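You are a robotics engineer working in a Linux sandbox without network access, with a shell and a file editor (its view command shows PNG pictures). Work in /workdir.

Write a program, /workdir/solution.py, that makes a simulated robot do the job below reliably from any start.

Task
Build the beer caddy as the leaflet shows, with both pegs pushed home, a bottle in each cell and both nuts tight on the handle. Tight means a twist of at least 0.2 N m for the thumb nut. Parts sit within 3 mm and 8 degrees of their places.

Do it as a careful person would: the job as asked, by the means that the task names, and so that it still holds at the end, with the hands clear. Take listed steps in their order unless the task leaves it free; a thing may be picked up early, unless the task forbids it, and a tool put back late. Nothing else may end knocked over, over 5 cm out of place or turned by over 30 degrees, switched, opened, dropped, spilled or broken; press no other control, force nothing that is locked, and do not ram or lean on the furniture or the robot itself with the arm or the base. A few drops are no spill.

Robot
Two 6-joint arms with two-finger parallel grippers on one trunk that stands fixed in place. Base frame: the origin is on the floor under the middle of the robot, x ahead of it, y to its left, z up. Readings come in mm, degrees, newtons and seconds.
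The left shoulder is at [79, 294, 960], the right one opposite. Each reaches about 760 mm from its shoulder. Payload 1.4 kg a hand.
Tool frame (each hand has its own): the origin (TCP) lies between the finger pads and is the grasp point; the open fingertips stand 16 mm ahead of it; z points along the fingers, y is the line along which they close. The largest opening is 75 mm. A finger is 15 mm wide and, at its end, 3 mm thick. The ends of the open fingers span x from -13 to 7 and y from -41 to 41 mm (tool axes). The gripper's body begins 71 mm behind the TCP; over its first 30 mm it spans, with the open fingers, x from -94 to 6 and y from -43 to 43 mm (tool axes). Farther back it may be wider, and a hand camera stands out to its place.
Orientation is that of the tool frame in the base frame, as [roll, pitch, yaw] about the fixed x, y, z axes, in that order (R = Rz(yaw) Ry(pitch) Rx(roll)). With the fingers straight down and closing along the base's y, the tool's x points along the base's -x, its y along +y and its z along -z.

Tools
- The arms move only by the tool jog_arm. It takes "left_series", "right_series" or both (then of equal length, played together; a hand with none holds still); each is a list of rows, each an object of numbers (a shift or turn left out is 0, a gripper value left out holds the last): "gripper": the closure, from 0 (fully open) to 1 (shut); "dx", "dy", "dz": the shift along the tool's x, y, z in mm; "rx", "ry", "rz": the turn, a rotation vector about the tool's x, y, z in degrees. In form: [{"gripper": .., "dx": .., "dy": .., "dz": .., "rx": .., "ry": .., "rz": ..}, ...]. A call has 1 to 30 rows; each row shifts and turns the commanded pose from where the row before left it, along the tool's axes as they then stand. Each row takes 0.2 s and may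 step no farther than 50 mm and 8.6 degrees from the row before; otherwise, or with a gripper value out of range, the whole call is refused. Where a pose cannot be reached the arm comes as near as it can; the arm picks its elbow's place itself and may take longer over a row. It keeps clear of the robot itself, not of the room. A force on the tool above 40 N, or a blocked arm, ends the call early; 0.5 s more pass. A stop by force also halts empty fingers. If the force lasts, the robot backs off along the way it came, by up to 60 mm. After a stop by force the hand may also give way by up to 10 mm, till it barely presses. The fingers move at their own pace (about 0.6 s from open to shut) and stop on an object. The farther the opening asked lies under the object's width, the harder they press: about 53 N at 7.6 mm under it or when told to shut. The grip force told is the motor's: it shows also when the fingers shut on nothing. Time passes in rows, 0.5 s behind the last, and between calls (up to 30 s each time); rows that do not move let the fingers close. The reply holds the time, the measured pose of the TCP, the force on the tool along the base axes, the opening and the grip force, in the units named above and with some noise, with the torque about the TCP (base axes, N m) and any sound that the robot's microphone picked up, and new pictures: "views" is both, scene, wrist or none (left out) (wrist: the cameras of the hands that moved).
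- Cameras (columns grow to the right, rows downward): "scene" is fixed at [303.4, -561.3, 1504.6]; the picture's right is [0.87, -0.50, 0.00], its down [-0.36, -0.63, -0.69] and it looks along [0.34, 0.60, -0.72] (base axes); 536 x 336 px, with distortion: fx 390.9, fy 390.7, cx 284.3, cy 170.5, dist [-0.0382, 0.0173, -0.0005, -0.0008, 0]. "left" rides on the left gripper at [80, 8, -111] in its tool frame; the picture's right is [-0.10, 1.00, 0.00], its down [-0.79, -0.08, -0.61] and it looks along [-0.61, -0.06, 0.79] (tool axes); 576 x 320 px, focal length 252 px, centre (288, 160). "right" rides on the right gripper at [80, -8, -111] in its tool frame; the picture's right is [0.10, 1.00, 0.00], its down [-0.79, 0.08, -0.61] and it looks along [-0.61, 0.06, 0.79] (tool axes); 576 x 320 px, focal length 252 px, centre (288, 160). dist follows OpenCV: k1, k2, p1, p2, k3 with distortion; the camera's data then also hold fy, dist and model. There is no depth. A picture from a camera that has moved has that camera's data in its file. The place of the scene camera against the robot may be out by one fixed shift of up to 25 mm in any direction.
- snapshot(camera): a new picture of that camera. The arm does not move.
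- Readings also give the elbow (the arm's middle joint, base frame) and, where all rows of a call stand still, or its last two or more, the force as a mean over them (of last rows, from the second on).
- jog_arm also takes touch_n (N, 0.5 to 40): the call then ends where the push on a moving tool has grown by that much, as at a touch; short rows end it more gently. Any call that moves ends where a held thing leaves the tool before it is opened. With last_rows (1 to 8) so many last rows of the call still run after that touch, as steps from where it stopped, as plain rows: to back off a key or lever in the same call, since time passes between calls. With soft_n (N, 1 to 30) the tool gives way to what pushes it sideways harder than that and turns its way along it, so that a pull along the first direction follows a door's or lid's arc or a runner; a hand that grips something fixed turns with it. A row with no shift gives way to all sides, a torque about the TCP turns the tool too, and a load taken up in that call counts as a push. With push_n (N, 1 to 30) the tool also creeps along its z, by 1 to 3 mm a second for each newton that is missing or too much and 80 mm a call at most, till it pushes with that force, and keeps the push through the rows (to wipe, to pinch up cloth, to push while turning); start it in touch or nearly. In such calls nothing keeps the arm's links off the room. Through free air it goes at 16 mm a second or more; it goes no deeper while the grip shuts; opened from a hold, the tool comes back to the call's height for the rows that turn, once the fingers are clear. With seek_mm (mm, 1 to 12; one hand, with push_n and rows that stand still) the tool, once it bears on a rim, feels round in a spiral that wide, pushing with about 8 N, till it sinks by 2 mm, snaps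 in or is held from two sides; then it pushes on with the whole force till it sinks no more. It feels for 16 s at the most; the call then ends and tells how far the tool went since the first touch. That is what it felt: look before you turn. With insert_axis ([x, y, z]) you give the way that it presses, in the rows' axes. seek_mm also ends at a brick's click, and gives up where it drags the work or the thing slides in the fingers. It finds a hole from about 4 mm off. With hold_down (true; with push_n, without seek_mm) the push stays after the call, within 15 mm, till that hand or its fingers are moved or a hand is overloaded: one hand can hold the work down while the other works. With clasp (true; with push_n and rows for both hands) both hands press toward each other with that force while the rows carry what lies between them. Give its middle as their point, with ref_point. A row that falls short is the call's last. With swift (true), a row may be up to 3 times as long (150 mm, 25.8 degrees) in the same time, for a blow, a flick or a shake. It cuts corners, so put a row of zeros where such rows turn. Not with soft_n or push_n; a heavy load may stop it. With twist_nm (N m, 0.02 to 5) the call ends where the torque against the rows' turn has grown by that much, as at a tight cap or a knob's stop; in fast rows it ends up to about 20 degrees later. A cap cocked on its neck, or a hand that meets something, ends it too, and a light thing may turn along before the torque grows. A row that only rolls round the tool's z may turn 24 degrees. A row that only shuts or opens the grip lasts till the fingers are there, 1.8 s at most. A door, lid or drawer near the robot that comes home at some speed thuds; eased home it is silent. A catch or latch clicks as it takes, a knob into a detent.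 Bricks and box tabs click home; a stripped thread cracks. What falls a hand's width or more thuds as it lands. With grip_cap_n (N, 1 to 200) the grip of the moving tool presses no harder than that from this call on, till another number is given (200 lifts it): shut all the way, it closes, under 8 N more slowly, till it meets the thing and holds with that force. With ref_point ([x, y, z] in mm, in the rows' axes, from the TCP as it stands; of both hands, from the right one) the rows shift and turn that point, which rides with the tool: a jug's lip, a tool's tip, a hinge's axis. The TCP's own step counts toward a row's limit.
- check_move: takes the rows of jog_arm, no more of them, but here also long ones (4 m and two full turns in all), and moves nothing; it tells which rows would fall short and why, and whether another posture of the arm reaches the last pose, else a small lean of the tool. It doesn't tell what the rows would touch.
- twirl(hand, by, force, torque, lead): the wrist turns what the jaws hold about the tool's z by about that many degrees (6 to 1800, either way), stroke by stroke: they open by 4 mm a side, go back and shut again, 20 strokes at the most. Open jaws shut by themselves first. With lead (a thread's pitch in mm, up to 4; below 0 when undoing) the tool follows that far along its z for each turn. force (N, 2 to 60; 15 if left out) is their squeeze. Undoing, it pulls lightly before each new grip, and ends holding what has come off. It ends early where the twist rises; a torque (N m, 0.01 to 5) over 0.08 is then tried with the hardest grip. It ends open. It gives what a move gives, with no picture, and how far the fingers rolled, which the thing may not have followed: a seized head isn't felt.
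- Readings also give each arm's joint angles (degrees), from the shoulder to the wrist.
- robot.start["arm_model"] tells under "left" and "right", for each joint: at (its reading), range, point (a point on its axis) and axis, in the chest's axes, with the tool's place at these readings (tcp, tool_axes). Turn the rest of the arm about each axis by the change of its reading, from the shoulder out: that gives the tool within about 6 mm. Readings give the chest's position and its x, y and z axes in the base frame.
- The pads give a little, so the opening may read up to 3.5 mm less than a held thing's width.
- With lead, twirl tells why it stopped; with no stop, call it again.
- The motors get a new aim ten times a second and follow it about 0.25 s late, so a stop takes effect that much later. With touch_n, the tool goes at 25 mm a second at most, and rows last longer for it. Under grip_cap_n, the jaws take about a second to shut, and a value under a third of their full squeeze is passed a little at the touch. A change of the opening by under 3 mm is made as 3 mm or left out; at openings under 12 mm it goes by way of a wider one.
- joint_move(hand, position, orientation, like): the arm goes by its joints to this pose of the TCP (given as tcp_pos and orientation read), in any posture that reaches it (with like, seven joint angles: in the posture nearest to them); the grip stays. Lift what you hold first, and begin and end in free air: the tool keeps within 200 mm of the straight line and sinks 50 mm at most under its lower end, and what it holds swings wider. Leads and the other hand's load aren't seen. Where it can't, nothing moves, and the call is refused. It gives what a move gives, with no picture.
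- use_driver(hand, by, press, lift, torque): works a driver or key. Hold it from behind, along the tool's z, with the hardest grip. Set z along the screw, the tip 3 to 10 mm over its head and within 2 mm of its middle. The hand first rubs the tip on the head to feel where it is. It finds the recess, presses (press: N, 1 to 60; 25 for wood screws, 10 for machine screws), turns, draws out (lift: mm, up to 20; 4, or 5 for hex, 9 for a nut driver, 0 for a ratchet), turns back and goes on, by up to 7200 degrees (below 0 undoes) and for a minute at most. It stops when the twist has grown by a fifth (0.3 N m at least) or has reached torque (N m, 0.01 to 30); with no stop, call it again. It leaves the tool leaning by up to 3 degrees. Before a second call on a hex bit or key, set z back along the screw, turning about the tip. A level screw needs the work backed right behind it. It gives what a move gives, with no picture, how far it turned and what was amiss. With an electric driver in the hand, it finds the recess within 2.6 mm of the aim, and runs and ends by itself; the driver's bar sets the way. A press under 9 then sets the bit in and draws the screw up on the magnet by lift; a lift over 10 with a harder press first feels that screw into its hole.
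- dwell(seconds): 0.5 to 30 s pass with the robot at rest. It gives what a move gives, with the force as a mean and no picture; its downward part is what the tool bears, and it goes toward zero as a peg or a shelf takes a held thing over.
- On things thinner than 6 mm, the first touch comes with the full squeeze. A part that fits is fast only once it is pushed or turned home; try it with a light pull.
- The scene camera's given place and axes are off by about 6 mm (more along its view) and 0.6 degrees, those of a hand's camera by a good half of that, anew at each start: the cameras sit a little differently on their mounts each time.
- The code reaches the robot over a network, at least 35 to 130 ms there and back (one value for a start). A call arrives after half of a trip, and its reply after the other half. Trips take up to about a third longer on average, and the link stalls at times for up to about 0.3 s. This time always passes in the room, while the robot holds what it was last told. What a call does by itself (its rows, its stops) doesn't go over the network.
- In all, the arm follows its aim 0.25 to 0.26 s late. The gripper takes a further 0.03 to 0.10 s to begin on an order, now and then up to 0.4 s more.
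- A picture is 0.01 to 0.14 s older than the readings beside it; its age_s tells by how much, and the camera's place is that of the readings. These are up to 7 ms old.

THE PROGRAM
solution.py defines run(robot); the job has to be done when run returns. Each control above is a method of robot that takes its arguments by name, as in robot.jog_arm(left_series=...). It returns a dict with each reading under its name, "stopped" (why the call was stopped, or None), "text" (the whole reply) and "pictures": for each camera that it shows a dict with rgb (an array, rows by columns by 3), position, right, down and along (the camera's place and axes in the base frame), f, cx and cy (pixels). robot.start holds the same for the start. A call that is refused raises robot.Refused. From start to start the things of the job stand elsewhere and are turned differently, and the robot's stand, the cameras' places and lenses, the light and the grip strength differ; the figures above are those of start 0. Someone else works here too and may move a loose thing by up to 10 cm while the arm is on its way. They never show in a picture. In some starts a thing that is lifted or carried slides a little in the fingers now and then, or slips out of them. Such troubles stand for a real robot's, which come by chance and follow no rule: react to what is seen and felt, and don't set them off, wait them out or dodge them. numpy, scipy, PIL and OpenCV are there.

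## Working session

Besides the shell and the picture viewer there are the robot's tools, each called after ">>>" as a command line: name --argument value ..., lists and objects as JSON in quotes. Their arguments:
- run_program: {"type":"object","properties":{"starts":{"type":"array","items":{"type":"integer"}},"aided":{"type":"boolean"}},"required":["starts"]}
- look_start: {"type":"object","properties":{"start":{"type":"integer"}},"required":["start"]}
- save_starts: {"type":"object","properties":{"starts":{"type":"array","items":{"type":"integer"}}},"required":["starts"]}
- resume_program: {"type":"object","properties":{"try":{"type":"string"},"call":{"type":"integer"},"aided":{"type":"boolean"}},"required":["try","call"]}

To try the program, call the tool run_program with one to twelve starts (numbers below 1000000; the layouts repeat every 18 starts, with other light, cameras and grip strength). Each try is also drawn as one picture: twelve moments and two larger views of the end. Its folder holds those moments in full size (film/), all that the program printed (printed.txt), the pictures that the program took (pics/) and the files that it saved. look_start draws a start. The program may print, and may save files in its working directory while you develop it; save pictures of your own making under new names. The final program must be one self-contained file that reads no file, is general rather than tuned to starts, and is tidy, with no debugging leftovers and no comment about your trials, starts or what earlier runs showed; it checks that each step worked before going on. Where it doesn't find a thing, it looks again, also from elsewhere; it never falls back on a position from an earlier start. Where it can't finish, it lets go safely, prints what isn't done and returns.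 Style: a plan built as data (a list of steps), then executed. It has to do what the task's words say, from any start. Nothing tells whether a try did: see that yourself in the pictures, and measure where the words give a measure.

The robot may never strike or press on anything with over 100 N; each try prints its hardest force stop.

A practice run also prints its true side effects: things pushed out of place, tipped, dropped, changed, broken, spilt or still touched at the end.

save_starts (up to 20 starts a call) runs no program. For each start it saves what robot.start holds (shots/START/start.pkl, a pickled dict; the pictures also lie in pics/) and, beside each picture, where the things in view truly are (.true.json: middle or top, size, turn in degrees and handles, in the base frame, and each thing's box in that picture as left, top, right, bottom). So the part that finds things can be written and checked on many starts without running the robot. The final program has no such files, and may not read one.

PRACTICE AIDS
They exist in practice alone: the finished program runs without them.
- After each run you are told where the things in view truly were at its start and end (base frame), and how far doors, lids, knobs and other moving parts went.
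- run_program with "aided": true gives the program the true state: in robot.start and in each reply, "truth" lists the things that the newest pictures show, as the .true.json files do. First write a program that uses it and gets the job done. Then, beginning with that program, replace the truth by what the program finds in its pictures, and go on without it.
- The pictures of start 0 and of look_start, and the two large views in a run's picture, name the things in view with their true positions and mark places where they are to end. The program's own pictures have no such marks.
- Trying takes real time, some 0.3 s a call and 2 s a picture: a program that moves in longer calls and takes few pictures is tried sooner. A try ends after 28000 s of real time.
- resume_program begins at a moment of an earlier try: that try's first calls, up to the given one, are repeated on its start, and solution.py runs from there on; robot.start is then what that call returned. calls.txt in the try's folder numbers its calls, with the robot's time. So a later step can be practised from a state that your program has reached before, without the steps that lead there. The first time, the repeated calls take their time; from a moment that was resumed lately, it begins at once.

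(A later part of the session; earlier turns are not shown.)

```bash
cd /workdir && cat src/p8_handling.py
```

```text
# ---------------------------------------------------------------- how each part is held and where it goes

def pinch(x, y, tip_z, yaw, pitch):
    """The tool's pose that has the pads' ends at (x, y) and the lowest fingertip at tip_z."""
    turn = pointing(yaw, pitch)
    place = np.array([x, y, 0.0]) - 9 * turn[:, 2]
    place[2] = tip_z - (FINGER_TIP @ turn.T)[:, 2].min()
    return frame(place, turn)


def peg_pinch(yaw, pitch):
    """One finger on the end of the peg's head, the other on its shoulder, just over the shaft."""
    return backed(frame((-19, 0, 0), pointing(yaw, pitch)), 20.5)


def peg_push(dip, swing, roll):
    """The foremost spot of the shut fingertips on the end of the peg's head."""
    turn = rot("x", swing) @ pointing(0, 90 - dip) @ rot("z", roll)
    ahead = SHUT_TIP @ turn[0]
    return frame((-30, 0, 0) - turn @ SHUT_TIP[ahead > ahead.max() - 0.8].mean(0), turn)


# width: between the fingers; play: how much wider they open; rise: the lift that frees the part;
# turns: the turns about z that leave it the same; grips: (cost, the tool's pose in the part's frame);
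# spares: more grips, which serve only to move it about on the bench.
Handling = namedtuple("Handling", "width play rise turns grips spares", defaults=[[]])
ROUND = tuple(range(0, 360, 15))
SHUT_TIP = np.vstack([FINGER_TIP[:4], FINGER_TIP[:4] * [1, -1, 1]])
HANDLING = {
    "floor": Handling(19.6, 8, 0, (0, 180), [
        (pitch / 100, pinch(82.2, 0, 10, yaw, pitch)) for yaw in (90, 270) for pitch in (10, 25, 38, 48)]),
    "end board": Handling(12, 18, 45, (0,), [
        (pitch / 100, pinch(0, 0, 172, yaw, pitch)) for yaw in (90, 270) for pitch in (25, 35, 45, 55, 70, 85)]),
    "peg": Handling(22, 14, 35, (0,), [
        (abs(pitch - 32) / 60, peg_pinch(yaw, pitch)) for yaw in (90, 270) for pitch in (10, 20, 30, 40)], [
        (0.3 + pitch / 100 + (x > 0), pinch(x, 0, -6, yaw, pitch))
        for x in (-19, 14) for yaw in (0, 180) for pitch in (10, 28, 43)]),
    "pinch": Handling(18, 14, 0, (0,), [
        (0, pinch(-24, 0, -6, yaw, pitch)) for yaw, pitch in ((0, 39), (0, 42), (180, -30), (180, -33), (180, -36))]),
    "push": Handling(0, 0, 0, (0,), [
        (dip / 40 + abs(swing) / 150, peg_push(dip, swing, roll))
        for dip in (40, 55, 68) for swing in (-40, -20, 0, 20, 40) for roll in range(-135, 136, 45)]),
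    "slat": Handling(8, 16, 40, (0, 180), [
        (abs(pitch - 15) / 60, pinch(-x, 0, 57, 0, pitch)) for pitch, x in ((0, 44), (10, 28), (20, 12), (27, 0))]),
    "notched divider": Handling(6, 16, 40, (0, 180), [
        (pitch / 60, pinch(x, 0, 57, 0, pitch)) for pitch in (0, 10, 20, 30) for x in (-20, 20)]),
    "forked divider": Handling(6, 16, 40, (0, 180), [
        (pitch / 60, pinch(-x, 0, 51, 0, pitch)) for pitch, x in ((0, 44), (10, 28), (20, 12))]),
    "bottle": Handling(30, 20, 35, ROUND, [
        (abs(pitch - 45) / 100, pinch(0, 0, 150, 0, pitch)) for pitch in (30, 45, 60, 72)]),
    "handle": Handling(26, 18, 35, (0, 180), [
        (pitch / 100, pinch(0, 0, 3, 0, pitch)) for pitch in (5, 15, 25, 35, 43)], [
        (0.6 + pitch / 100, pinch(x, 0, 3, 0, pitch)) for x in (-50, 50) for pitch in (10, 28, 43)]),
    "nut": Handling(25, 18, 35, ROUND, [
        (pitch / 60, pinch(-1, 0, 3.5, 0, pitch)) for pitch in (5, 15, 25, 35, 43)]),
}

# A place on the caddy: the part's pose in the floor's frame, the way in which it goes in, how far
# from its place it first meets the caddy, how far from its place it is let go, the hands for it,
# and the seat of the part that has to stand true for it. A "pinch" or "push" is work on a peg.
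Seat = namedtuple("Seat", "kind pose way entry release hands through", defaults=[HANDS, None])
BOARD_SEATS = [Seat("end board", flat(66 * end, 0, 4, 90 + 90 * end), -UP, 20, 0) for end in (-1, 1)]
PEG_SEAT = Seat("peg", flat(-84, 0, 14), np.array([1, 0, 0]), 38, 22, ["right"], BOARD_SEATS[0])
PINCH = Seat("pinch", PEG_SEAT.pose, PEG_SEAT.way, 26, 0, ["right"])
PUSHES = [Seat("push", flat(84 * end, 0, 14, 90 + 90 * end), np.array([-end, 0, 0]), 14, 0, [hand])
          for end, hand in zip((1, -1), HANDS)]
SLAT_SEATS = [Seat("slat", flat(0, 64.6 * side, 24), -UP, 84, 0) for side in (-1, 1)]
NOTCHED_SEAT = Seat("notched divider", flat(0, 0, 16, 90), -UP, 80, 0)
FORKED_SEAT = Seat("forked divider", flat(0, 0, 24), -UP, 64, 48, through=NOTCHED_SEAT)
BOTTLE_SEATS = [Seat("bottle", flat(31.5 * end, 31.8 * side, 24), -UP, 72, 0) for side in (-1, 1) for end in (-1, 1)]
HANDLE_SEAT = Seat("handle", flat(0, 0, 209), -UP, 32, 0)
NUT_SEATS = [Seat("nut", flat(66 * end, 0, 225), -UP, 16, 8) for end in (-1, 1)]
BULK = [*BOARD_SEATS, *PUSHES, *SLAT_SEATS, *BOTTLE_SEATS, HANDLE_SEAT]

# One way to do half of a move: the tool's poses, and the part's pose with the turn that was chosen.
Half = namedtuple("Half", "cost blockers pose tools")
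Move = namedtuple("Move", "cost hand thing grip take give")


def holds(kind, opening):
    """Whether fingers that have shut to this opening have such a part between them."""
    width = HANDLING[kind].width
    narrowest = 8 if kind == "peg" else width  # a peg may be held by its shaft
    return min(0.72 * narrowest, narrowest - 4) < opening < width + 2


def short_of(seat, mm):
    """The part's pose, in the floor's frame, while it has still so far to go."""
    return shifted(seat.pose, -mm * seat.way)


def best_half(room, poses, tools_for, margin=None):
    """The cheapest of some like poses of a part; tools_for gives the tool's poses for one of them."""
    def spare(pose):
        return min(joint_room(room.world.joints_to(room.hand, tool)) for tool in tools_for(pose))

    def twist(pose):
        joints = room.world.joints_to(room.hand, tools_for(pose)[0])
        return (abs(joints[5]) + abs(joints[4] - 90)) / 300

    best = Half(np.inf, [], None, None)
    for pose in sorted((pose for pose in poses if spare(pose) >= (margin or room.world.margin) - 1.5), key=twist):
        if twist(pose) + 0.45 < best.cost:
            cost, blockers = room.judge(tools_for(pose), margin)
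            best = min(best, Half(cost + twist(pose), blockers, pose, tools_for(pose)), key=lambda half: half.cost)
    return best


def alike(kind, pose):
    return [pose @ flat(0, 0, 0, turn) for turn in HANDLING[kind].turns]


def on_bench(room, kind, pose, grip):
    """The best way to take a part from this pose with this grip, or to set it down there."""
    rise = HANDLING[kind].rise
    return best_half(room, alike(kind, pose), lambda at: [backed(at @ grip), at @ grip, raised(at @ grip, rise)])


def on_caddy(room, floor, seat, grip, margin=None):
    """The best way to lead a part to its seat with this grip."""
    def tools_for(pose):
        tools = [floor @ shifted(pose, -mm * seat.way) @ grip
                 for mm in (seat.entry + 20, (seat.entry + seat.release) / 2, seat.release)]
        return tools + [backed(tools[-1], 25)]

    return best_half(room, alike(seat.kind, seat.pose), tools_for, margin)


def gripper_room(world, hand, kind, **room):
    handling = HANDLING[kind]
    return Room(world, hand, handling.width + handling.play, loaded=False, others=(), **room)


def stock(world, kind):
    """The parts of a kind that are not yet on the caddy."""
    return [thing for thing in world.all(kind) if thing.seat is None]


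def moves_to(world, seat, floor_pose, things, **room):
    """The ways to take one of these things to a seat, cheapest first; for None, only the way in counts."""
    moves = []
    for hand in seat.hands:
        space = gripper_room(world, hand, seat.kind, **room)
        for cost, grip in HANDLING[seat.kind].grips:
            give = on_caddy(space, floor_pose, seat, grip)
            for thing in things if give.cost < np.inf else ():
                space.overlook(thing)
                take = Half(0, [], None, []) if thing is None else on_bench(space, seat.kind, world.pose(thing), grip)
                space.overlook(None)
                blockers = [blocker for blocker in give.blockers if blocker is not thing]
                total = cost + take.cost + give.cost - 3 * (len(give.blockers) - len(blockers))
                moves.append(Move(total, hand, thing, grip, take, give._replace(blockers=blockers)))
    return sorted((move for move in moves if move.cost < np.inf), key=lambda move: move.cost)


def rehearse(world, floor, site, seats):
    """Seat by seat, the moves that there would be if the caddy stood at a site with nothing loose about."""
    caddy = members(world, floor)
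    built = [(thing.shape, site @ inv(world.pose(floor)) @ world.pose(thing)) for thing in caddy if thing.kind != "peg"]
    gone = caddy + [thing for thing in world.things if is_loose(thing)]
    for seat in seats:
        racked = [thing for thing in stock(world, seat.kind) if thing not in gone]
        moves = moves_to(world, seat, site, racked or [None], ignore=gone, extra=built)
        yield moves
        gone = gone + [move.thing for move in moves[:1]]
        if seat.kind not in ("peg", "pinch", "push"):
            built = built + [(SHAPES[seat.kind], site @ seat.pose)]


def arm_space(world, hand, kind, tools):
    """The bodies of an arm that handles a kind of part at these poses of the tool."""
    opening = HANDLING[kind].width + HANDLING[kind].play
    return [body for tool in tools for body in world.arm_bodies(hand, world.joints_to(hand, tool), opening)]


def sites_for(world, floor, seats):
    """Places for the caddy, best first, from which most of the next seats can be served."""
    caddy, now, found = members(world, floor), world.pose(floor), []
    others = [thing for thing in world.things if thing not in caddy]
    solids, loose = Solids([(thing.shape, world.pose(thing)) for thing in others]), list(map(is_loose, others))
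    nearest, rack = max(world.bench[0, 3] + WORKTOP[0, 0] + 85, 350), world.bench[1, 3]

    def judge(site, bonus=0.0):
        close = solids.gaps(apply(site, skin(floor.shape, 11.0))) < 14
        if not (close & ~np.array(loose)).any():
            costs = [moves[0].cost for moves in itertools.takewhile(len, rehearse(world, floor, site, seats))]
            cost = sum(costs) + 4 * (len(seats) - len(costs)) + 3 * (len(costs) < len(seats)) + 0.3 * close.sum()
            if costs:
                found.append((cost + norm(site[:3, 3] - now[:3, 3]) / 300 - bonus, site))

    def site_at(x, y, yaw):
        return flat(max(x, nearest), min(y, rack - 212), BENCH_Z, yaw)

    judge(now, 0.3 * len(seats))
    for turn in range(150):
        if turn < 24 or len(found) < 4:
            judge(site_at(*[nearest + 15, rack - 240, 122] + (1 + turn / 40) * world.random.uniform(-1, 1, 3) * [40, 50, 20]))
    for _ in range(24 * bool(found)):
        best = sorted(found, key=lambda entry: entry[0])[world.random.integers(min(2, len(found)))][1]
        judge(site_at(*[*best[:2, 3], yaw_of(best)] + world.random.normal(size=3) * [12, 12, 5]))
    return [site for _, site in sorted(found, key=lambda entry: entry[0])]


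def slides_between(world, floor, start, site):
    """The ways to slide the caddy from one site to another, held by a board or by the wall beyond an empty mortise."""
    built = {thing: inv(world.pose(floor)) @ world.pose(thing) for thing in members(world, floor)}
    boards, moves = [thing for thing in built if thing.kind == "end board"], []
    others = [thing for thing in world.things if thing not in built]
    solids = Solids([(thing.shape, world.pose(thing)) for thing in others])
    points = np.vstack(skins([(thing.shape, pose) for thing, pose in built.items()]))
    shift, turn = site[:3, 3] - start[:3, 3], wrap(yaw_of(site) - yaw_of(start))
    turns = [turn + more for more in ((0,) if boards else (-180, 0, 180)) if abs(turn + more) < 130]
    for turn, lead in itertools.product(turns, (1.0, 2.0, 0.5)):
        path = [frame(start[:3, 3] + share ** (1 / lead) * shift, rot("z", share * turn) @ start[:3, :3])
                for share in np.linspace(0, 1, 9)]
        gaps = np.array([solids.gaps(apply(pose, points)) for pose in path])
        swept = [thing for thing, gap in zip(others, gaps.T) if gap[1:].min() < min(12, gap[0] - 1)]
        if not all(map(is_loose, swept)):
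            continue
        for hand, thing in itertools.product(HANDS, boards or [floor]):
            room = gripper_room(world, hand, thing.kind, ignore=list(built))
            rest = [(part.shape, start @ pose) for part, pose in built.items() if part is not thing]
            alone = gripper_room(world, hand, thing.kind, ignore=world.things, extra=rest)
            for (cost, grip), held in itertools.product(HANDLING[thing.kind].grips, alike(thing.kind, built[thing])):
                tools = [pose @ held @ grip for pose in path]
                tools = [backed(tools[0])] + tools + [backed(tools[-1])]
                reach, blockers = room.judge(tools)
                rolls = [world.joints_to(hand, tool)[5] for tool in tools]
                if reach < np.inf and alone.judge(tools[:2])[0] < np.inf and np.abs(np.diff(rolls)).max() < 60:
                    blockers = blockers + [blocker for blocker in swept if blocker not in blockers]
                    cost += reach + 3 * len(swept) + abs(turn) / 200 + 0.1 * (lead != 1)
                    take = Half(0, blockers, start @ held, tools)
                    moves.append(Move(cost, hand, thing, grip, take, Half(0, [], path, tools)))
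    return sorted(moves, key=lambda move: move.cost)


def route_to(world, floor, sites):
    """The stops by which the caddy can be slid to one of some sites: that site, and one before it if need be."""
    now, random, routes = world.pose(floor), world.random, []
    for site in sites[:16]:
        if np.allclose(site, now):
            return []
        if slides_between(world, floor, now, site):
            return [site]
    for turn in range(200 * bool(sites)):
        site = sites[random.integers(min(len(sites), 1 + turn // 20))]
        angle = wrap(yaw_of(site) - yaw_of(now))
        angle -= 360 * np.sign(angle) * (abs(angle) > 110 and turn % 2)
        place = (now[:2, 3] + site[:2, 3]) / 2 + random.normal(size=2) * min(20 + turn / 2, 60) - (0, 20)
        stop = flat(max(place[0], site[0, 3]), place[1], BENCH_Z, yaw_of(now) + random.uniform(0.35, 0.65) * angle)
        first = slides_between(world, floor, now, stop)
        second = first and slides_between(world, floor, stop, site)
        if second:
            routes.append((first[0].cost + second[0].cost, [stop, site]))
        if len(routes) >= 6:
            break
    return min(routes, key=lambda route: route[0])[1] if routes else None


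def takes_of(room, thing, pose):
    """The first halves of all moves by which a hand can take a thing from a pose on the bench."""
    handling = HANDLING[thing.kind]
    return [Move(cost + take.cost, room.hand, thing, grip, take, None) for cost, grip in handling.grips + handling.spares
            for take in [on_bench(room, thing.kind, pose, grip)] if take.cost < np.inf]


def room_beside(world, hand, thing, site):
    """The room for taking a thing once the finished caddy stands at a site."""
    caddy = [(SHAPES[seat.kind.replace("push", "peg")], site @ seat.pose) for seat in BULK] + [(SHAPES["floor"], site)]
    return gripper_room(world, hand, thing.kind, ignore=[thing, *members(world, world.all("floor")[0])], extra=caddy)


def within_grasp(world, thing, site=None):
    """Whether a hand can take a thing, as things stand or with the finished caddy at a site."""
    return any(takes_of(gripper_room(world, hand, thing.kind, ignore=[thing]) if site is None
                        else room_beside(world, hand, thing, site), thing, world.pose(thing)) for hand in HANDS)


def parking_for(world, thing, taboo, uses, needed, site):
    """A move that sets a thing down clear of the taboo bodies, where one of its later moves can take it.

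    uses are those moves; needed tells that the thing is moved for their sake alone, if only to where their
    hand can fetch it; the caddy will stand at site. Of a thing in a hand, only the second half counts."""
    kind, pose, random = thing.kind, world.pose(thing), world.random
    rooms = {hand: gripper_room(world, hand, kind, ignore=[thing]) for hand in HANDS}
    afterwards = {hand: room_beside(world, hand, thing, site) for hand in HANDS} if not needed else rooms
    takes = [Move(0, hand, thing, inv(thing.pose), None, None) for hand in HANDS if world.held(hand) is thing]
    takes = takes or [move for hand in HANDS for move in takes_of(rooms[hand], thing, pose)]
    takes.sort(key=lambda move: move.cost)
    strangers = [hand for hand in HANDS if any(use.hand == hand for use in uses) and all(move.hand != hand for move in takes)]
    things, taboo = Solids(rooms["left"].bodies[:-1]), Solids(list(taboo) + [(TRUNK, frame())])
    points, (low, high) = skin(thing.shape, 11.0), WORKTOP + [(25, 0), (0, 0)]
    best, tried = Move(np.inf, *[None] * 5), 0
    for turn in range(4000 * bool(takes)):
        spot = world.bench @ flat(*random.uniform(low, high), -points[:, 2].min(), random.uniform(0, 360))
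        placed = apply(spot, points)
        if (apply(inv(world.bench), placed)[:, 0].min() < low[0] or things.gaps(placed).min() < 32 - turn / 250
                or taboo.gaps(placed).min() < 18):
            continue
        gives = [move._replace(cost=move.cost + give.cost + norm(spot[:3, 3] - pose[:3, 3]) / 1000, give=give)
                 for move in takes[:8] if move.cost + 0.9 < best.cost
                 for give in [on_bench(rooms[move.hand], kind, spot, move.grip)] if not give.blockers]
        move = min(gives, key=lambda move: move.cost, default=best)
        if move.cost + 0.45 < best.cost:
            later = [use.cost - uses[0].cost + on_bench(afterwards[use.hand], kind, spot, use.grip).cost for use in uses[:6]]
            later += [3.5 + relay.cost for hand in strangers for relay in takes_of(afterwards[hand], thing, spot)]
            best = min(best, move._replace(cost=move.cost + min(later + [np.inf if needed else 5.0])),
                       key=lambda move: move.cost)
        tried += 1
        if tried > 80 and best.cost < np.inf or tried > 600:
            break
    return best if best.cost < np.inf else None


def stroke_round(world, nut):
    """The hand, the grip and the tool's turns, in clockwise order, of the best stroke that turns a nut."""
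    place, found = world.pose(nut)[:3, 3], []
    for hand in HANDS:
        room = gripper_room(world, hand, "nut", ignore=[nut] + world.all("handle"))
        for cost, grip in HANDLING["nut"].grips:
            turns, costs = [], []
            for turn in range(180, -181, -10):
                tool = flat(*place, turn) @ grip
                costs = costs[-13:] + [room.judge([raised(tool, -7), backed(tool, 25)], 6.0)[0]]
                turns = turns[-13:] + [turn] if costs[-1] < np.inf else []
                if len(turns) > 4:
                    found.append((cost + np.mean(costs[-len(turns):]) + 40 / len(turns), hand, grip, turns))
    return min(found, key=lambda entry: entry[0])[1:] if found else None
```

```bash
cd /workdir && cat src/p7_motion.py src/p9_bench.py
```

```text
# ---------------------------------------------------------------- moving the arms

STIFFNESS = np.array([1.4, 1.4, 1.4, 0.175, 0.175, 0.175])  # N m for each degree that a joint trails its aim
FRICTION = np.array([0.27, 0.15, 0.1, 0.52, 0.44, 0.41])  # degrees by which it trails when it bears nothing
BEARING = np.array([0.0, 0.077, 0.06, 0.2, 0.05, 0.02])  # further degrees for each N m that it bears
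SAG = np.array([0, -0.2, 0, 0, 0, 0])  # degrees by which a joint's aim is off at rest, until that is learnt
WEIGHTS = {"bottle": 3.9, "end board": 1.4, "nut": 0.5, "slat": 0.4, "handle": 0.4,
           "notched divider": 0.3, "forked divider": 0.3, "peg": 0.05}  # N


def torques(places, axes, point, force):
    return np.cross(axes, point - places) @ force / 1000


def own_weight(tool, places, axes):
    """The torques with which the joints hold up the arm itself."""
    links = [((places[1] + places[2]) / 2, 12.8, 2), ((places[2] + places[3]) / 2, 9.8, 3),
             (places[4], 5.9, 4), (apply(tool, [-30, 0, -110]), 8.8, 6)]
    return sum(torques(places, axes, point, weight * UP) * (np.arange(6) < joints) for point, weight, joints in links)


def eased(count):
    shares = np.arange(1, count + 1) / count
    return shares ** 2 * (3 - 2 * shares)


def stretch(start, end, mm, degrees=3.0):
    """Poses from one to another, no farther apart than so many mm and degrees."""
    shift, turn = difference(start, end)
    count = int(max(norm(shift) / mm, norm(turn) / degrees)) + 1
    return [between(start, end, share) for share in np.arange(1, count + 1) / count]


def row(before, after):
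    step = inv(before) @ after
    return dict(zip(("dx", "dy", "dz", "rx", "ry", "rz"), map(float, (*step[:3, 3], *to_rotvec(step[:3, :3])))))


class Arms:
    """Turns wanted poses into rows for the robot, and keeps the world up with the readings."""

    def __init__(self, robot):
        self.robot, self.world, self.reply = robot, World(), robot.start
        self.world.read(robot.start)
        self.aim = dict(self.world.joints)
        self.sag = dict.fromkeys(HANDS, SAG)

    def tool(self, hand):
        return self.world.pose(self.world.tool[hand])

    def force(self, hand):
        return np.array(self.reply[hand + "_ft_force"])

    def commands(self, hand, aims):
        """The commanded poses from now on through these aims; a step too long for one row is split."""
        poses = [tool_at(hand, self.aim[hand])]
        for joints in aims:
            poses += stretch(poses[-1], tool_at(hand, joints), 49.5, 8.5)
        return poses

    def send(self, aims, opening=None, **options):
        """Plays each hand's list of aims, and keeps track of where the commands have got to."""
        series = {hand: self.commands(hand, joints) for hand, joints in aims.items()}
        count = max(map(len, series.values()))
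        extra = {} if opening is None else {"gripper": float(np.clip(1 - opening / 75, 0, 1))}
        for first in range(0, count - 1, 30):
            part = {hand: (poses + poses[-1:] * count)[first:min(first + 31, count)] for hand, poses in series.items()}
            self.reply = self.robot.jog_arm(
                **{hand + "_series": [row(*step) | extra for step in zip(poses, poses[1:])] for hand, poses in part.items()},
                **options)
            self.world.read(self.reply)
            self.aim |= {hand: joints_for(hand, poses[-1]) for hand, poses in part.items()}
            short = re.search(r"\(row \d+: ([^;]*); short by", self.reply["text"])
            if (reason := self.reply["stopped"]) or short:
                self.restate_aims(part)
                raise Stopped(reason.split(";")[0]) if reason else NoWay(short[1])
            if any("leant" in key for key in self.reply):
                raise Stopped("an arm leant on something")

    def restate_aims(self, stopped):
        """Commands the aims outright, since a stop has replaced them by poses that are not known closely."""
        for hand in stopped:
            self.sag[hand] = SAG
            self.aim[hand] = self.steer(hand, [self.world.joints[hand]])[0][-1]
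        for hand in HANDS:
            pose = tool_at(hand, self.aim[hand])
            orientation = Rotation.from_matrix(pose[:3, :3]).as_euler("xyz", degrees=True)
            with contextlib.suppress(self.robot.Refused):
                self.reply = self.robot.joint_move(hand=hand, position=pose[:3, 3].tolist(), orientation=orientation.tolist(),
                                                   like=list(self.reply[hand + "_joint angles"]))
        self.world.read(self.reply)

    def steer(self, hand, way, pushes=None):
        """Aims that make the joints pass through the angles of a way in spite of load and friction.

        pushes: for each of them, a point in the tool's frame and the force (N) to be exerted there.
        Also gives the way in which each joint went last."""
        aims, now, ways, held = [], self.world.joints[hand], np.zeros(6), self.world.held(hand)
        for number, joints in enumerate(way):
            moving = np.abs(joints - now) > 0.05
            ways, now = np.where(moving, np.sign(joints - now), ways), np.where(moving, joints, now)
            tool, places, axes = chain(hand, joints)
            loads = [] if pushes is None else [pushes[number]]
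            if held and self.world.opening[hand] > 2:
                loads.append((apply(held.pose, held.shape.corners.mean(0) * [1, 1, 0.8]), WEIGHTS[held.kind] * UP))
            load = sum(torques(places, axes, apply(tool, point), force) for point, force in loads)
            friction = FRICTION + BEARING * np.abs(own_weight(tool, places, axes) + load)
            aims.append(joints + self.sag[hand] + load / STIFFNESS + ways * friction)
        # An arm that rests far from its aim counts as blocked, so friction is left to bear part of a heavy load.
        eases = [joints + self.sag[hand] + load / STIFFNESS - share * np.sign(load) * friction for share in (0.3, 0.55, 0.8)]
        near = [aim for aim in aims[-1:] + eases if norm(difference(tool, tool_at(hand, aim))[0]) < 42] + eases[-1:]
        aims += near[:near[0] is not aims[-1]]
        return aims, ways

    def follow(self, hand, way, opening=None, free=True):
        """Leads the joints along a way; in free air, this also tells how they sag."""
        aims, ways = self.steer(hand, list(way) + [way[-1]])
        self.send({hand: aims}, opening)
        if free and way[-1][2] > 42:
            self.sag[hand] = self.sag[hand] + 0.3 * np.abs(ways) * np.clip(way[-1] - self.world.joints[hand], -0.6, 0.6)

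    def line(self, hand, *tools, mm=10.0, opening=None, free=True):
        """Moves the tool in straight lines through these poses, by so many mm a row."""
        corners = (self.tool(hand),) + tools
        poses = [pose for start, end in zip(corners, tools) for pose in stretch(start, end, mm, 0.3 * mm)]
        self.follow(hand, [self.world.joints_to(hand, pose) for pose in poses], opening, free)

    def settle(self, hand, tool, within=1.2, tries=3):
        """Nudges the tool until it is so near to a pose."""
        for _ in range(tries):
            shift, turn = difference(self.tool(hand), tool)
            if norm(shift) < within and norm(turn) < 0.6 * within:
                return
            self.line(hand, tool, mm=3)

    def travel(self, hand, joints, opening=None):
        """Goes to these joint angles by a free way."""
        widest = max(self.world.opening[hand], opening or 0)
        corners = Room(self.world, hand, widest).way(self.world.joints[hand], joints)
        speed, way = 0.6 if self.world.held(hand) else 0.9, []
        for start, end in zip(corners, corners[1:]):
            poses = [tool_at(hand, angles) for angles in np.linspace(start, end, 9)]
            steps = [difference(a, b) for a, b in zip(poses, poses[1:])]
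            rows = 8 * max(max(norm(shift) / 49, norm(turn) / 8.4) for shift, turn in steps) / speed
            way += list(start + np.outer(eased(int(1.4 * rows) + 2), end - start))
        self.follow(hand, way, opening)

    def withdraw(self, hand):
        """Draws the hand straight out from among the things."""
        way = Room(self.world, hand).way_out(self.world.joints[hand])
        if way:
            self.follow(hand, way, free=False)

    def grip(self, hand, opening, **options):
        """Opens or shuts the fingers where the hand stands; gives the opening that they have reached."""
        self.send({hand: [self.aim[hand]] * 2}, opening, **options)
        return self.world.opening[hand]

    def picture(self, hand):
        return View(self.robot.snapshot(camera=hand)["pictures"][hand])


# ---------------------------------------------------------------- work on the bench

GRIPPED = np.array([1.2, 0.25, 1.2, 0.4, 1.2, 0.4])  # doubt about a part in the fingers, along the tool's axes
# Points over the worktop that a search has to see: just above it, and as high as a bottle's cap.
GRID = np.mgrid[WORKTOP[0, 0] + 15:WORKTOP[1, 0]:28, WORKTOP[0, 1]:WORKTOP[1, 1]:28, 12:166:150].reshape(3, -1).T


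class Bench:
    """Finds, takes, moves and sets down things."""

    def __init__(self, robot):
        self.arms = Arms(robot)
        self.world = self.arms.world
        self.unseen, self.vain_looks = np.ones(len(GRID)), 0
        self.site, self.reserved, self.uses = None, [], {}
        views = {hand: View(robot.start["pictures"][hand]) for hand in HANDS}
        for hand in HANDS:
            self.look(hand, view=views[hand])
        find_missing(self.world, "left", views["left"])

    @property
    def floor(self):
        return self.world.all("floor")[0]

    def check_grip(self, hand):
        """Tells whether a hand has lost what it held."""
        thing = self.world.held(hand)
        lost = thing is not None and not holds(thing.kind, self.world.opening[hand])
        if lost:
            self.lose(thing)
        return lost

    def look(self, hand, watched=(), view=None):
        world = self.world
        if any([self.check_grip(holder) for holder in HANDS]):
            raise Changed("a part has slipped out of the fingers")
        scores = absorb(world, hand, view or self.arms.picture(hand), watched)
        if world.bench is not None:
            camera, points = world.pose(world.camera[hand]), apply(world.bench, GRID)
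            nearness = np.minimum(300 / np.linalg.norm(points - camera[:3, 3], axis=1), 1) ** 2
            self.unseen *= 1 - 0.8 * nearness * Outlook(world, hand).shown(camera, points)
        return scores

    def go_to_any(self, hand, choices):
        """Goes to the first of some sets of joint angles to which there is a way; tells whether there was one."""
        for joints in choices[:16:5]:
            with contextlib.suppress(NoWay):
                self.arms.travel(hand, joints)
                return True
        return False

    def view_from(self, hand, choices, watched=()):
        return self.look(hand, watched) if self.go_to_any(hand, choices) else {}

    def face(self, thing, eye=None):
        """Takes a hand to where it sees a thing well, by default the nearest free one; gives that hand."""
        world, point = self.world, apply(self.world.pose(thing), thing.shape.corners.mean(0))
        eye = eye or min(HANDS, key=lambda hand: (bool(world.held(hand)), norm(point - arm_base(hand))))
        self.go_to_any(eye, Outlook(world, eye).on_pair(thing, [self.floor], point, np.array([1, 1, 1, 0.3, 0.3, 0])))
        return eye

    def rest(self, hand):
        pose = frame((265, 320 * side_of(hand), 1050), pointing(-25 * side_of(hand), 18))
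        joints = self.world.joints_to(hand, pose)
        if norm(joints - self.world.joints[hand]) > 8 and not self.world.held(hand):
            self.arms.travel(hand, joints)
            self.look(hand)

    def make_room(self, hand):
        """Takes the other arm out of the way; if this one hems it in, this one goes first."""
        try:
            self.rest(other(hand))
        except NoWay:
            self.arms.withdraw(hand)
            self.rest(hand)
            self.rest(other(hand))

    def reach(self, hand, tools, opening=None):
        """Takes the tool to the first of some poses, with the other arm clear of them all."""
        world = self.world
        joints = [world.joints_to(hand, tool) for tool in tools]
        space = Room(world, hand, opening)
        passed = [*np.linspace(world.joints[hand], joints[0], 8), *joints]
        if min(space.gaps(angles)[space.other_arm].min() for angles in passed) < 30:
            self.make_room(hand)
        try:
            self.arms.travel(hand, joints[0], opening)
        except NoWay:
            self.make_room(hand)
            self.arms.travel(hand, joints[0], opening)

    def search(self, kinds):
        """Takes one more look for things of these kinds, at what has been seen least."""
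        world = self.world
        points, known = apply(AHEAD if world.bench is None else world.bench, GRID), len(world.things)
        wanted = self.unseen * np.where(GRID[:, 2] > 100, "bottle" in kinds, kinds != ["bottle"])
        free = [hand for hand in HANDS if not world.held(hand)]
        weights = {hand: wanted * soft(side_of(hand) * points[:, 1] + 60, 50) for hand in free}
        hand = max(free, key=lambda hand: weights[hand].sum() * world.random.uniform(0.6, 1))
        self.unseen **= 0.75
        self.view_from(hand, Outlook(world, hand).on_points(points, weights[hand] ** 2))
        self.vain_looks = (self.vain_looks + 1) * (len(world.things) <= known)

    def find(self, kind):
        """Looks about while parts are missing, longest for those that are needed now, and checks each new find."""
        world = self.world
        while True:
            kinds = [sought.members[-1][0] for sought in missing(world)]
            needed = {"end board", "floor", "bottle"} & set(kinds) or kind in kinds and not stock(world, kind)
            if kinds and self.vain_looks < (25 if needed else 10):
                self.search(kinds)
            elif needed:
                self.vain_looks = 0
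                raise Trouble("not found: " + ", ".join(kinds))
            elif doubtful(world):
                thing = doubtful(world)[0]
                with contextlib.suppress(Changed):
                    self.confirm(self.face(thing), thing)
                thing.found_from = None
            else:
                return

    def lose(self, thing):
        """Gives up a thing's place; it will be looked for, first round where it was."""
        away = np.linalg.norm(apply(self.world.bench, GRID)[:, :2] - self.world.pose(thing)[:2, 3], axis=1)
        self.unseen, self.vain_looks = np.maximum(self.unseen, 0.15 + np.exp(-(away / 120) ** 2)), 0
        if thing in self.world.things:
            self.world.things.remove(thing)

    def confirm(self, hand, thing):
        """Looks at a thing that is about to be taken, allowing that it may have been moved."""
        world, view = self.world, self.arms.picture(hand)
        loose = thing.parent is None
        for width in (1, 7):
            if loose:
                world.loosen(thing, ON_BENCH * [width, width, 1, 1, 1, 1.5 * width])
            agreement, outline = self.look(hand, [thing], view).get(thing, (1, 0))
            if thing in world.things and (agreement > min(0.44, (outline - 5) / 25) or not loose):
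                return
            if thing not in world.things:
                break
        self.lose(thing)
        self.look(hand, view=view)
        raise Changed(f"the {thing.kind} is not where it was")

    def grasp(self, move):
        """Shuts the fingers on the thing of a move."""
        world, arms, hand, thing = self.world, self.arms, move.hand, move.thing
        handling = HANDLING[thing.kind]
        turn = inv(world.pose(thing)) @ min(alike(thing.kind, world.pose(thing)),
                                            key=lambda pose: norm(difference(pose, move.take.pose)[1]))
        self.reach(hand, move.take.tools, handling.width + handling.play)
        for mm in (20, 0):
            self.confirm(hand, thing)
            tool = world.pose(thing) @ turn @ move.grip
            shift, twist = difference(move.take.tools[1], tool)
            if norm(shift) > 9 or norm(twist) > 9:
                raise Changed(f"the {thing.kind} has been moved")
            arms.line(hand, *([backed(tool, 42)] * (mm > 0)), backed(tool, mm), mm=8 if mm else 4, free=mm > 0)
        arms.settle(hand, tool, 2.0, 2)
        width = arms.grip(hand, 0)
        if not holds(thing.kind, width):
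            arms.grip(hand, handling.width + handling.play)
            arms.line(hand, backed(arms.tool(hand), 45))
            raise Changed(f"the fingers shut to {width:.1f} mm instead of holding the {thing.kind}")
        return turn

    def take(self, move):
        """Takes a thing and lifts it free, or draws it out of its seat."""
        world, arms, hand, thing = self.world, self.arms, move.hand, move.thing
        turn = self.grasp(move)
        shift, twist = difference(frame(), inv(arms.tool(hand)) @ world.pose(thing) @ turn @ move.grip)
        pose = frame(shift * [1, 0, 1], from_rotvec(twist * [0, 1, 0])) @ inv(move.grip)
        world.put(thing, world.tool[hand], pose, EXACT)
        world.loosen(thing, GRIPPED, arms.tool(hand))
        seat, thing.seat = thing.seat, None
        way = -(seat.entry + 10) * world.pose(self.floor)[:3, :3] @ seat.way if seat else HANDLING[thing.kind].rise * UP
        arms.line(hand, shifted(arms.tool(hand), way), mm=6, free=False)
        self.look(hand)

    def let_go(self, hand, kind):
        self.arms.follow(hand, [self.world.joints[hand]], free=False)
        self.arms.grip(hand, HANDLING[kind].width + HANDLING[kind].play)
        self.arms.withdraw(hand)

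    def set_down(self, move):
        world, arms, hand, thing = self.world, self.arms, move.hand, move.thing
        spot = move.give.pose
        self.reach(hand, [raised(spot, HANDLING[thing.kind].rise) @ inv(thing.pose), *move.give.tools])
        world.loosen(thing, SLID, arms.tool(hand))
        self.look(hand)
        arms.line(hand, raised(spot, 8) @ inv(thing.pose), mm=8)
        arms.line(hand, raised(spot, -1.5) @ inv(thing.pose), mm=3, free=False)
        there = world.pose(thing)
        world.put(thing, None, flat(*there[:2, 3], spot[2, 3], yaw_of(there)), ON_BENCH * [3, 3, 1, 1, 1, 4])
        self.let_go(hand, thing.kind)
        self.look(hand, [thing])

    def park(self, thing, taboo=(), uses=None, depth=0):
        """Moves a thing out of the way, or to where one of the given moves can take it."""
        later, needed = uses or self.uses.get(thing.kind, []), uses is not None
        move = (parking_for(self.world, thing, self.reserved + list(taboo), later, needed, self.site)
                or parking_for(self.world, thing, taboo, later, needed, self.site))
        if move is None:
            if thing.parent is None:
                self.confirm(self.face(thing), thing)
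                self.give_way(thing)
            raise NoWay(f"there is no place to which the {thing.kind} can be moved")
        if move.take and move.take.blockers and depth < 3:
            bodies = arm_space(self.world, move.hand, thing.kind, move.take.tools)
            return self.park(move.take.blockers[0], list(taboo) + bodies, depth=depth + 1)
        if move.take:
            self.take(move)
        self.set_down(move)

    def give_way(self, thing):
        """Slides the caddy off a thing that it hems in, once no nearer approach has helped."""
        world, now = self.world, self.world.pose(self.floor)
        if world.margin > 1 or within_grasp(world, thing):
            return
        for site in (shifted(now, mm * rot("z", angle)[:, 0]) for mm in (50, 90) for angle in (0, 45, -45, 90, -90)):
            moves = slides_between(world, self.floor, now, site) if within_grasp(world, thing, site) else []
            if moves and not moves[0].take.blockers:
                return self.slide(moves[0])

    def reserve(self, site, seats):
        """Notes the space that the caddy and the hands will need, and the grips that suit its seats."""
        self.site, self.reserved, self.uses = site, [(SHAPES["turning space"], site)], {}
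        for seat, moves in zip(seats, rehearse(self.world, self.floor, site, seats)):
            for move in moves[:1]:
                self.reserved += arm_space(self.world, move.hand, seat.kind, move.give.tools[::2] + move.take.tools[:2])
            self.uses[seat.kind] = sorted(self.uses.get(seat.kind, []) + moves[:4], key=lambda move: move.cost)

    def rename_ends(self):
        """Turns the floor's frame end for end; nothing moves."""
        world, floor = self.world, self.floor
        parts = members(world, floor)[1:]
        for part in parts:
            world.attach(part, None)
        floor.pose = floor.pose @ flat(0, 0, 0, 180)
        for part in parts:
            world.attach(part, floor)

    def slide(self, move):
        """Slides the caddy along the path of a move."""
        world, arms, hand, floor = self.world, self.arms, move.hand, self.floor
        self.grasp(move)
        in_hand, path = inv(arms.tool(hand)) @ world.pose(floor), move.give.pose
        try:
            arms.line(hand, *(pose @ inv(path[0]) @ world.pose(floor) @ inv(in_hand) for pose in path[1:]), mm=9, free=False)
        finally:
            there = arms.tool(hand) @ in_hand
            flip = 180 * (move.thing is floor and yaw_of(there) < 0)
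            world.put(floor, None, flat(*there[:2, 3], BENCH_Z, yaw_of(there) + flip), ON_BENCH * [4, 4, 1, 1, 1, 3])
            self.let_go(hand, move.thing.kind)
        self.look(hand)

    def slide_to(self, site):
        """Slides the caddy to a site; what lies in its path, or would be hemmed in by it, is moved first."""
        world = self.world
        for _ in range(12):
            self.find("floor")
            moves = slides_between(world, self.floor, world.pose(self.floor), site)
            if not moves:
                break
            near = [thing for thing in filter(is_loose, world.things) if norm(thing.pose[:2, 3] - site[:2, 3]) < 220]
            blockers = moves[0].take.blockers or [
                thing for thing in near if not within_grasp(world, thing, site) and within_grasp(world, thing)]
            if not blockers:
                return self.slide(moves[0])
            taboo = arm_space(self.world, moves[0].hand, moves[0].thing.kind, moves[0].take.tools[::2])
            self.park(blockers[0], taboo + [(SHAPES["turning space"], pose) for pose in moves[0].give.pose])
        raise Changed("the caddy's path is not free")

    def move_caddy(self, seats, later=()):
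        """Brings the caddy to where the arms can serve the next seats."""
        self.find("floor")
        route = route_to(self.world, self.floor, sites_for(self.world, self.floor, seats))
        if route is None:
            raise NoWay("there is no place for the caddy that the arms can reach")
        self.reserve(route[-1] if route else self.world.pose(self.floor), list(seats) + list(later))
        for site in route:
            self.slide_to(site)
            shift, turn = difference(site, self.world.pose(self.floor))
            if norm(shift) > 30 or norm(turn) > 15:
                raise Changed("the caddy has not followed the hand")
```

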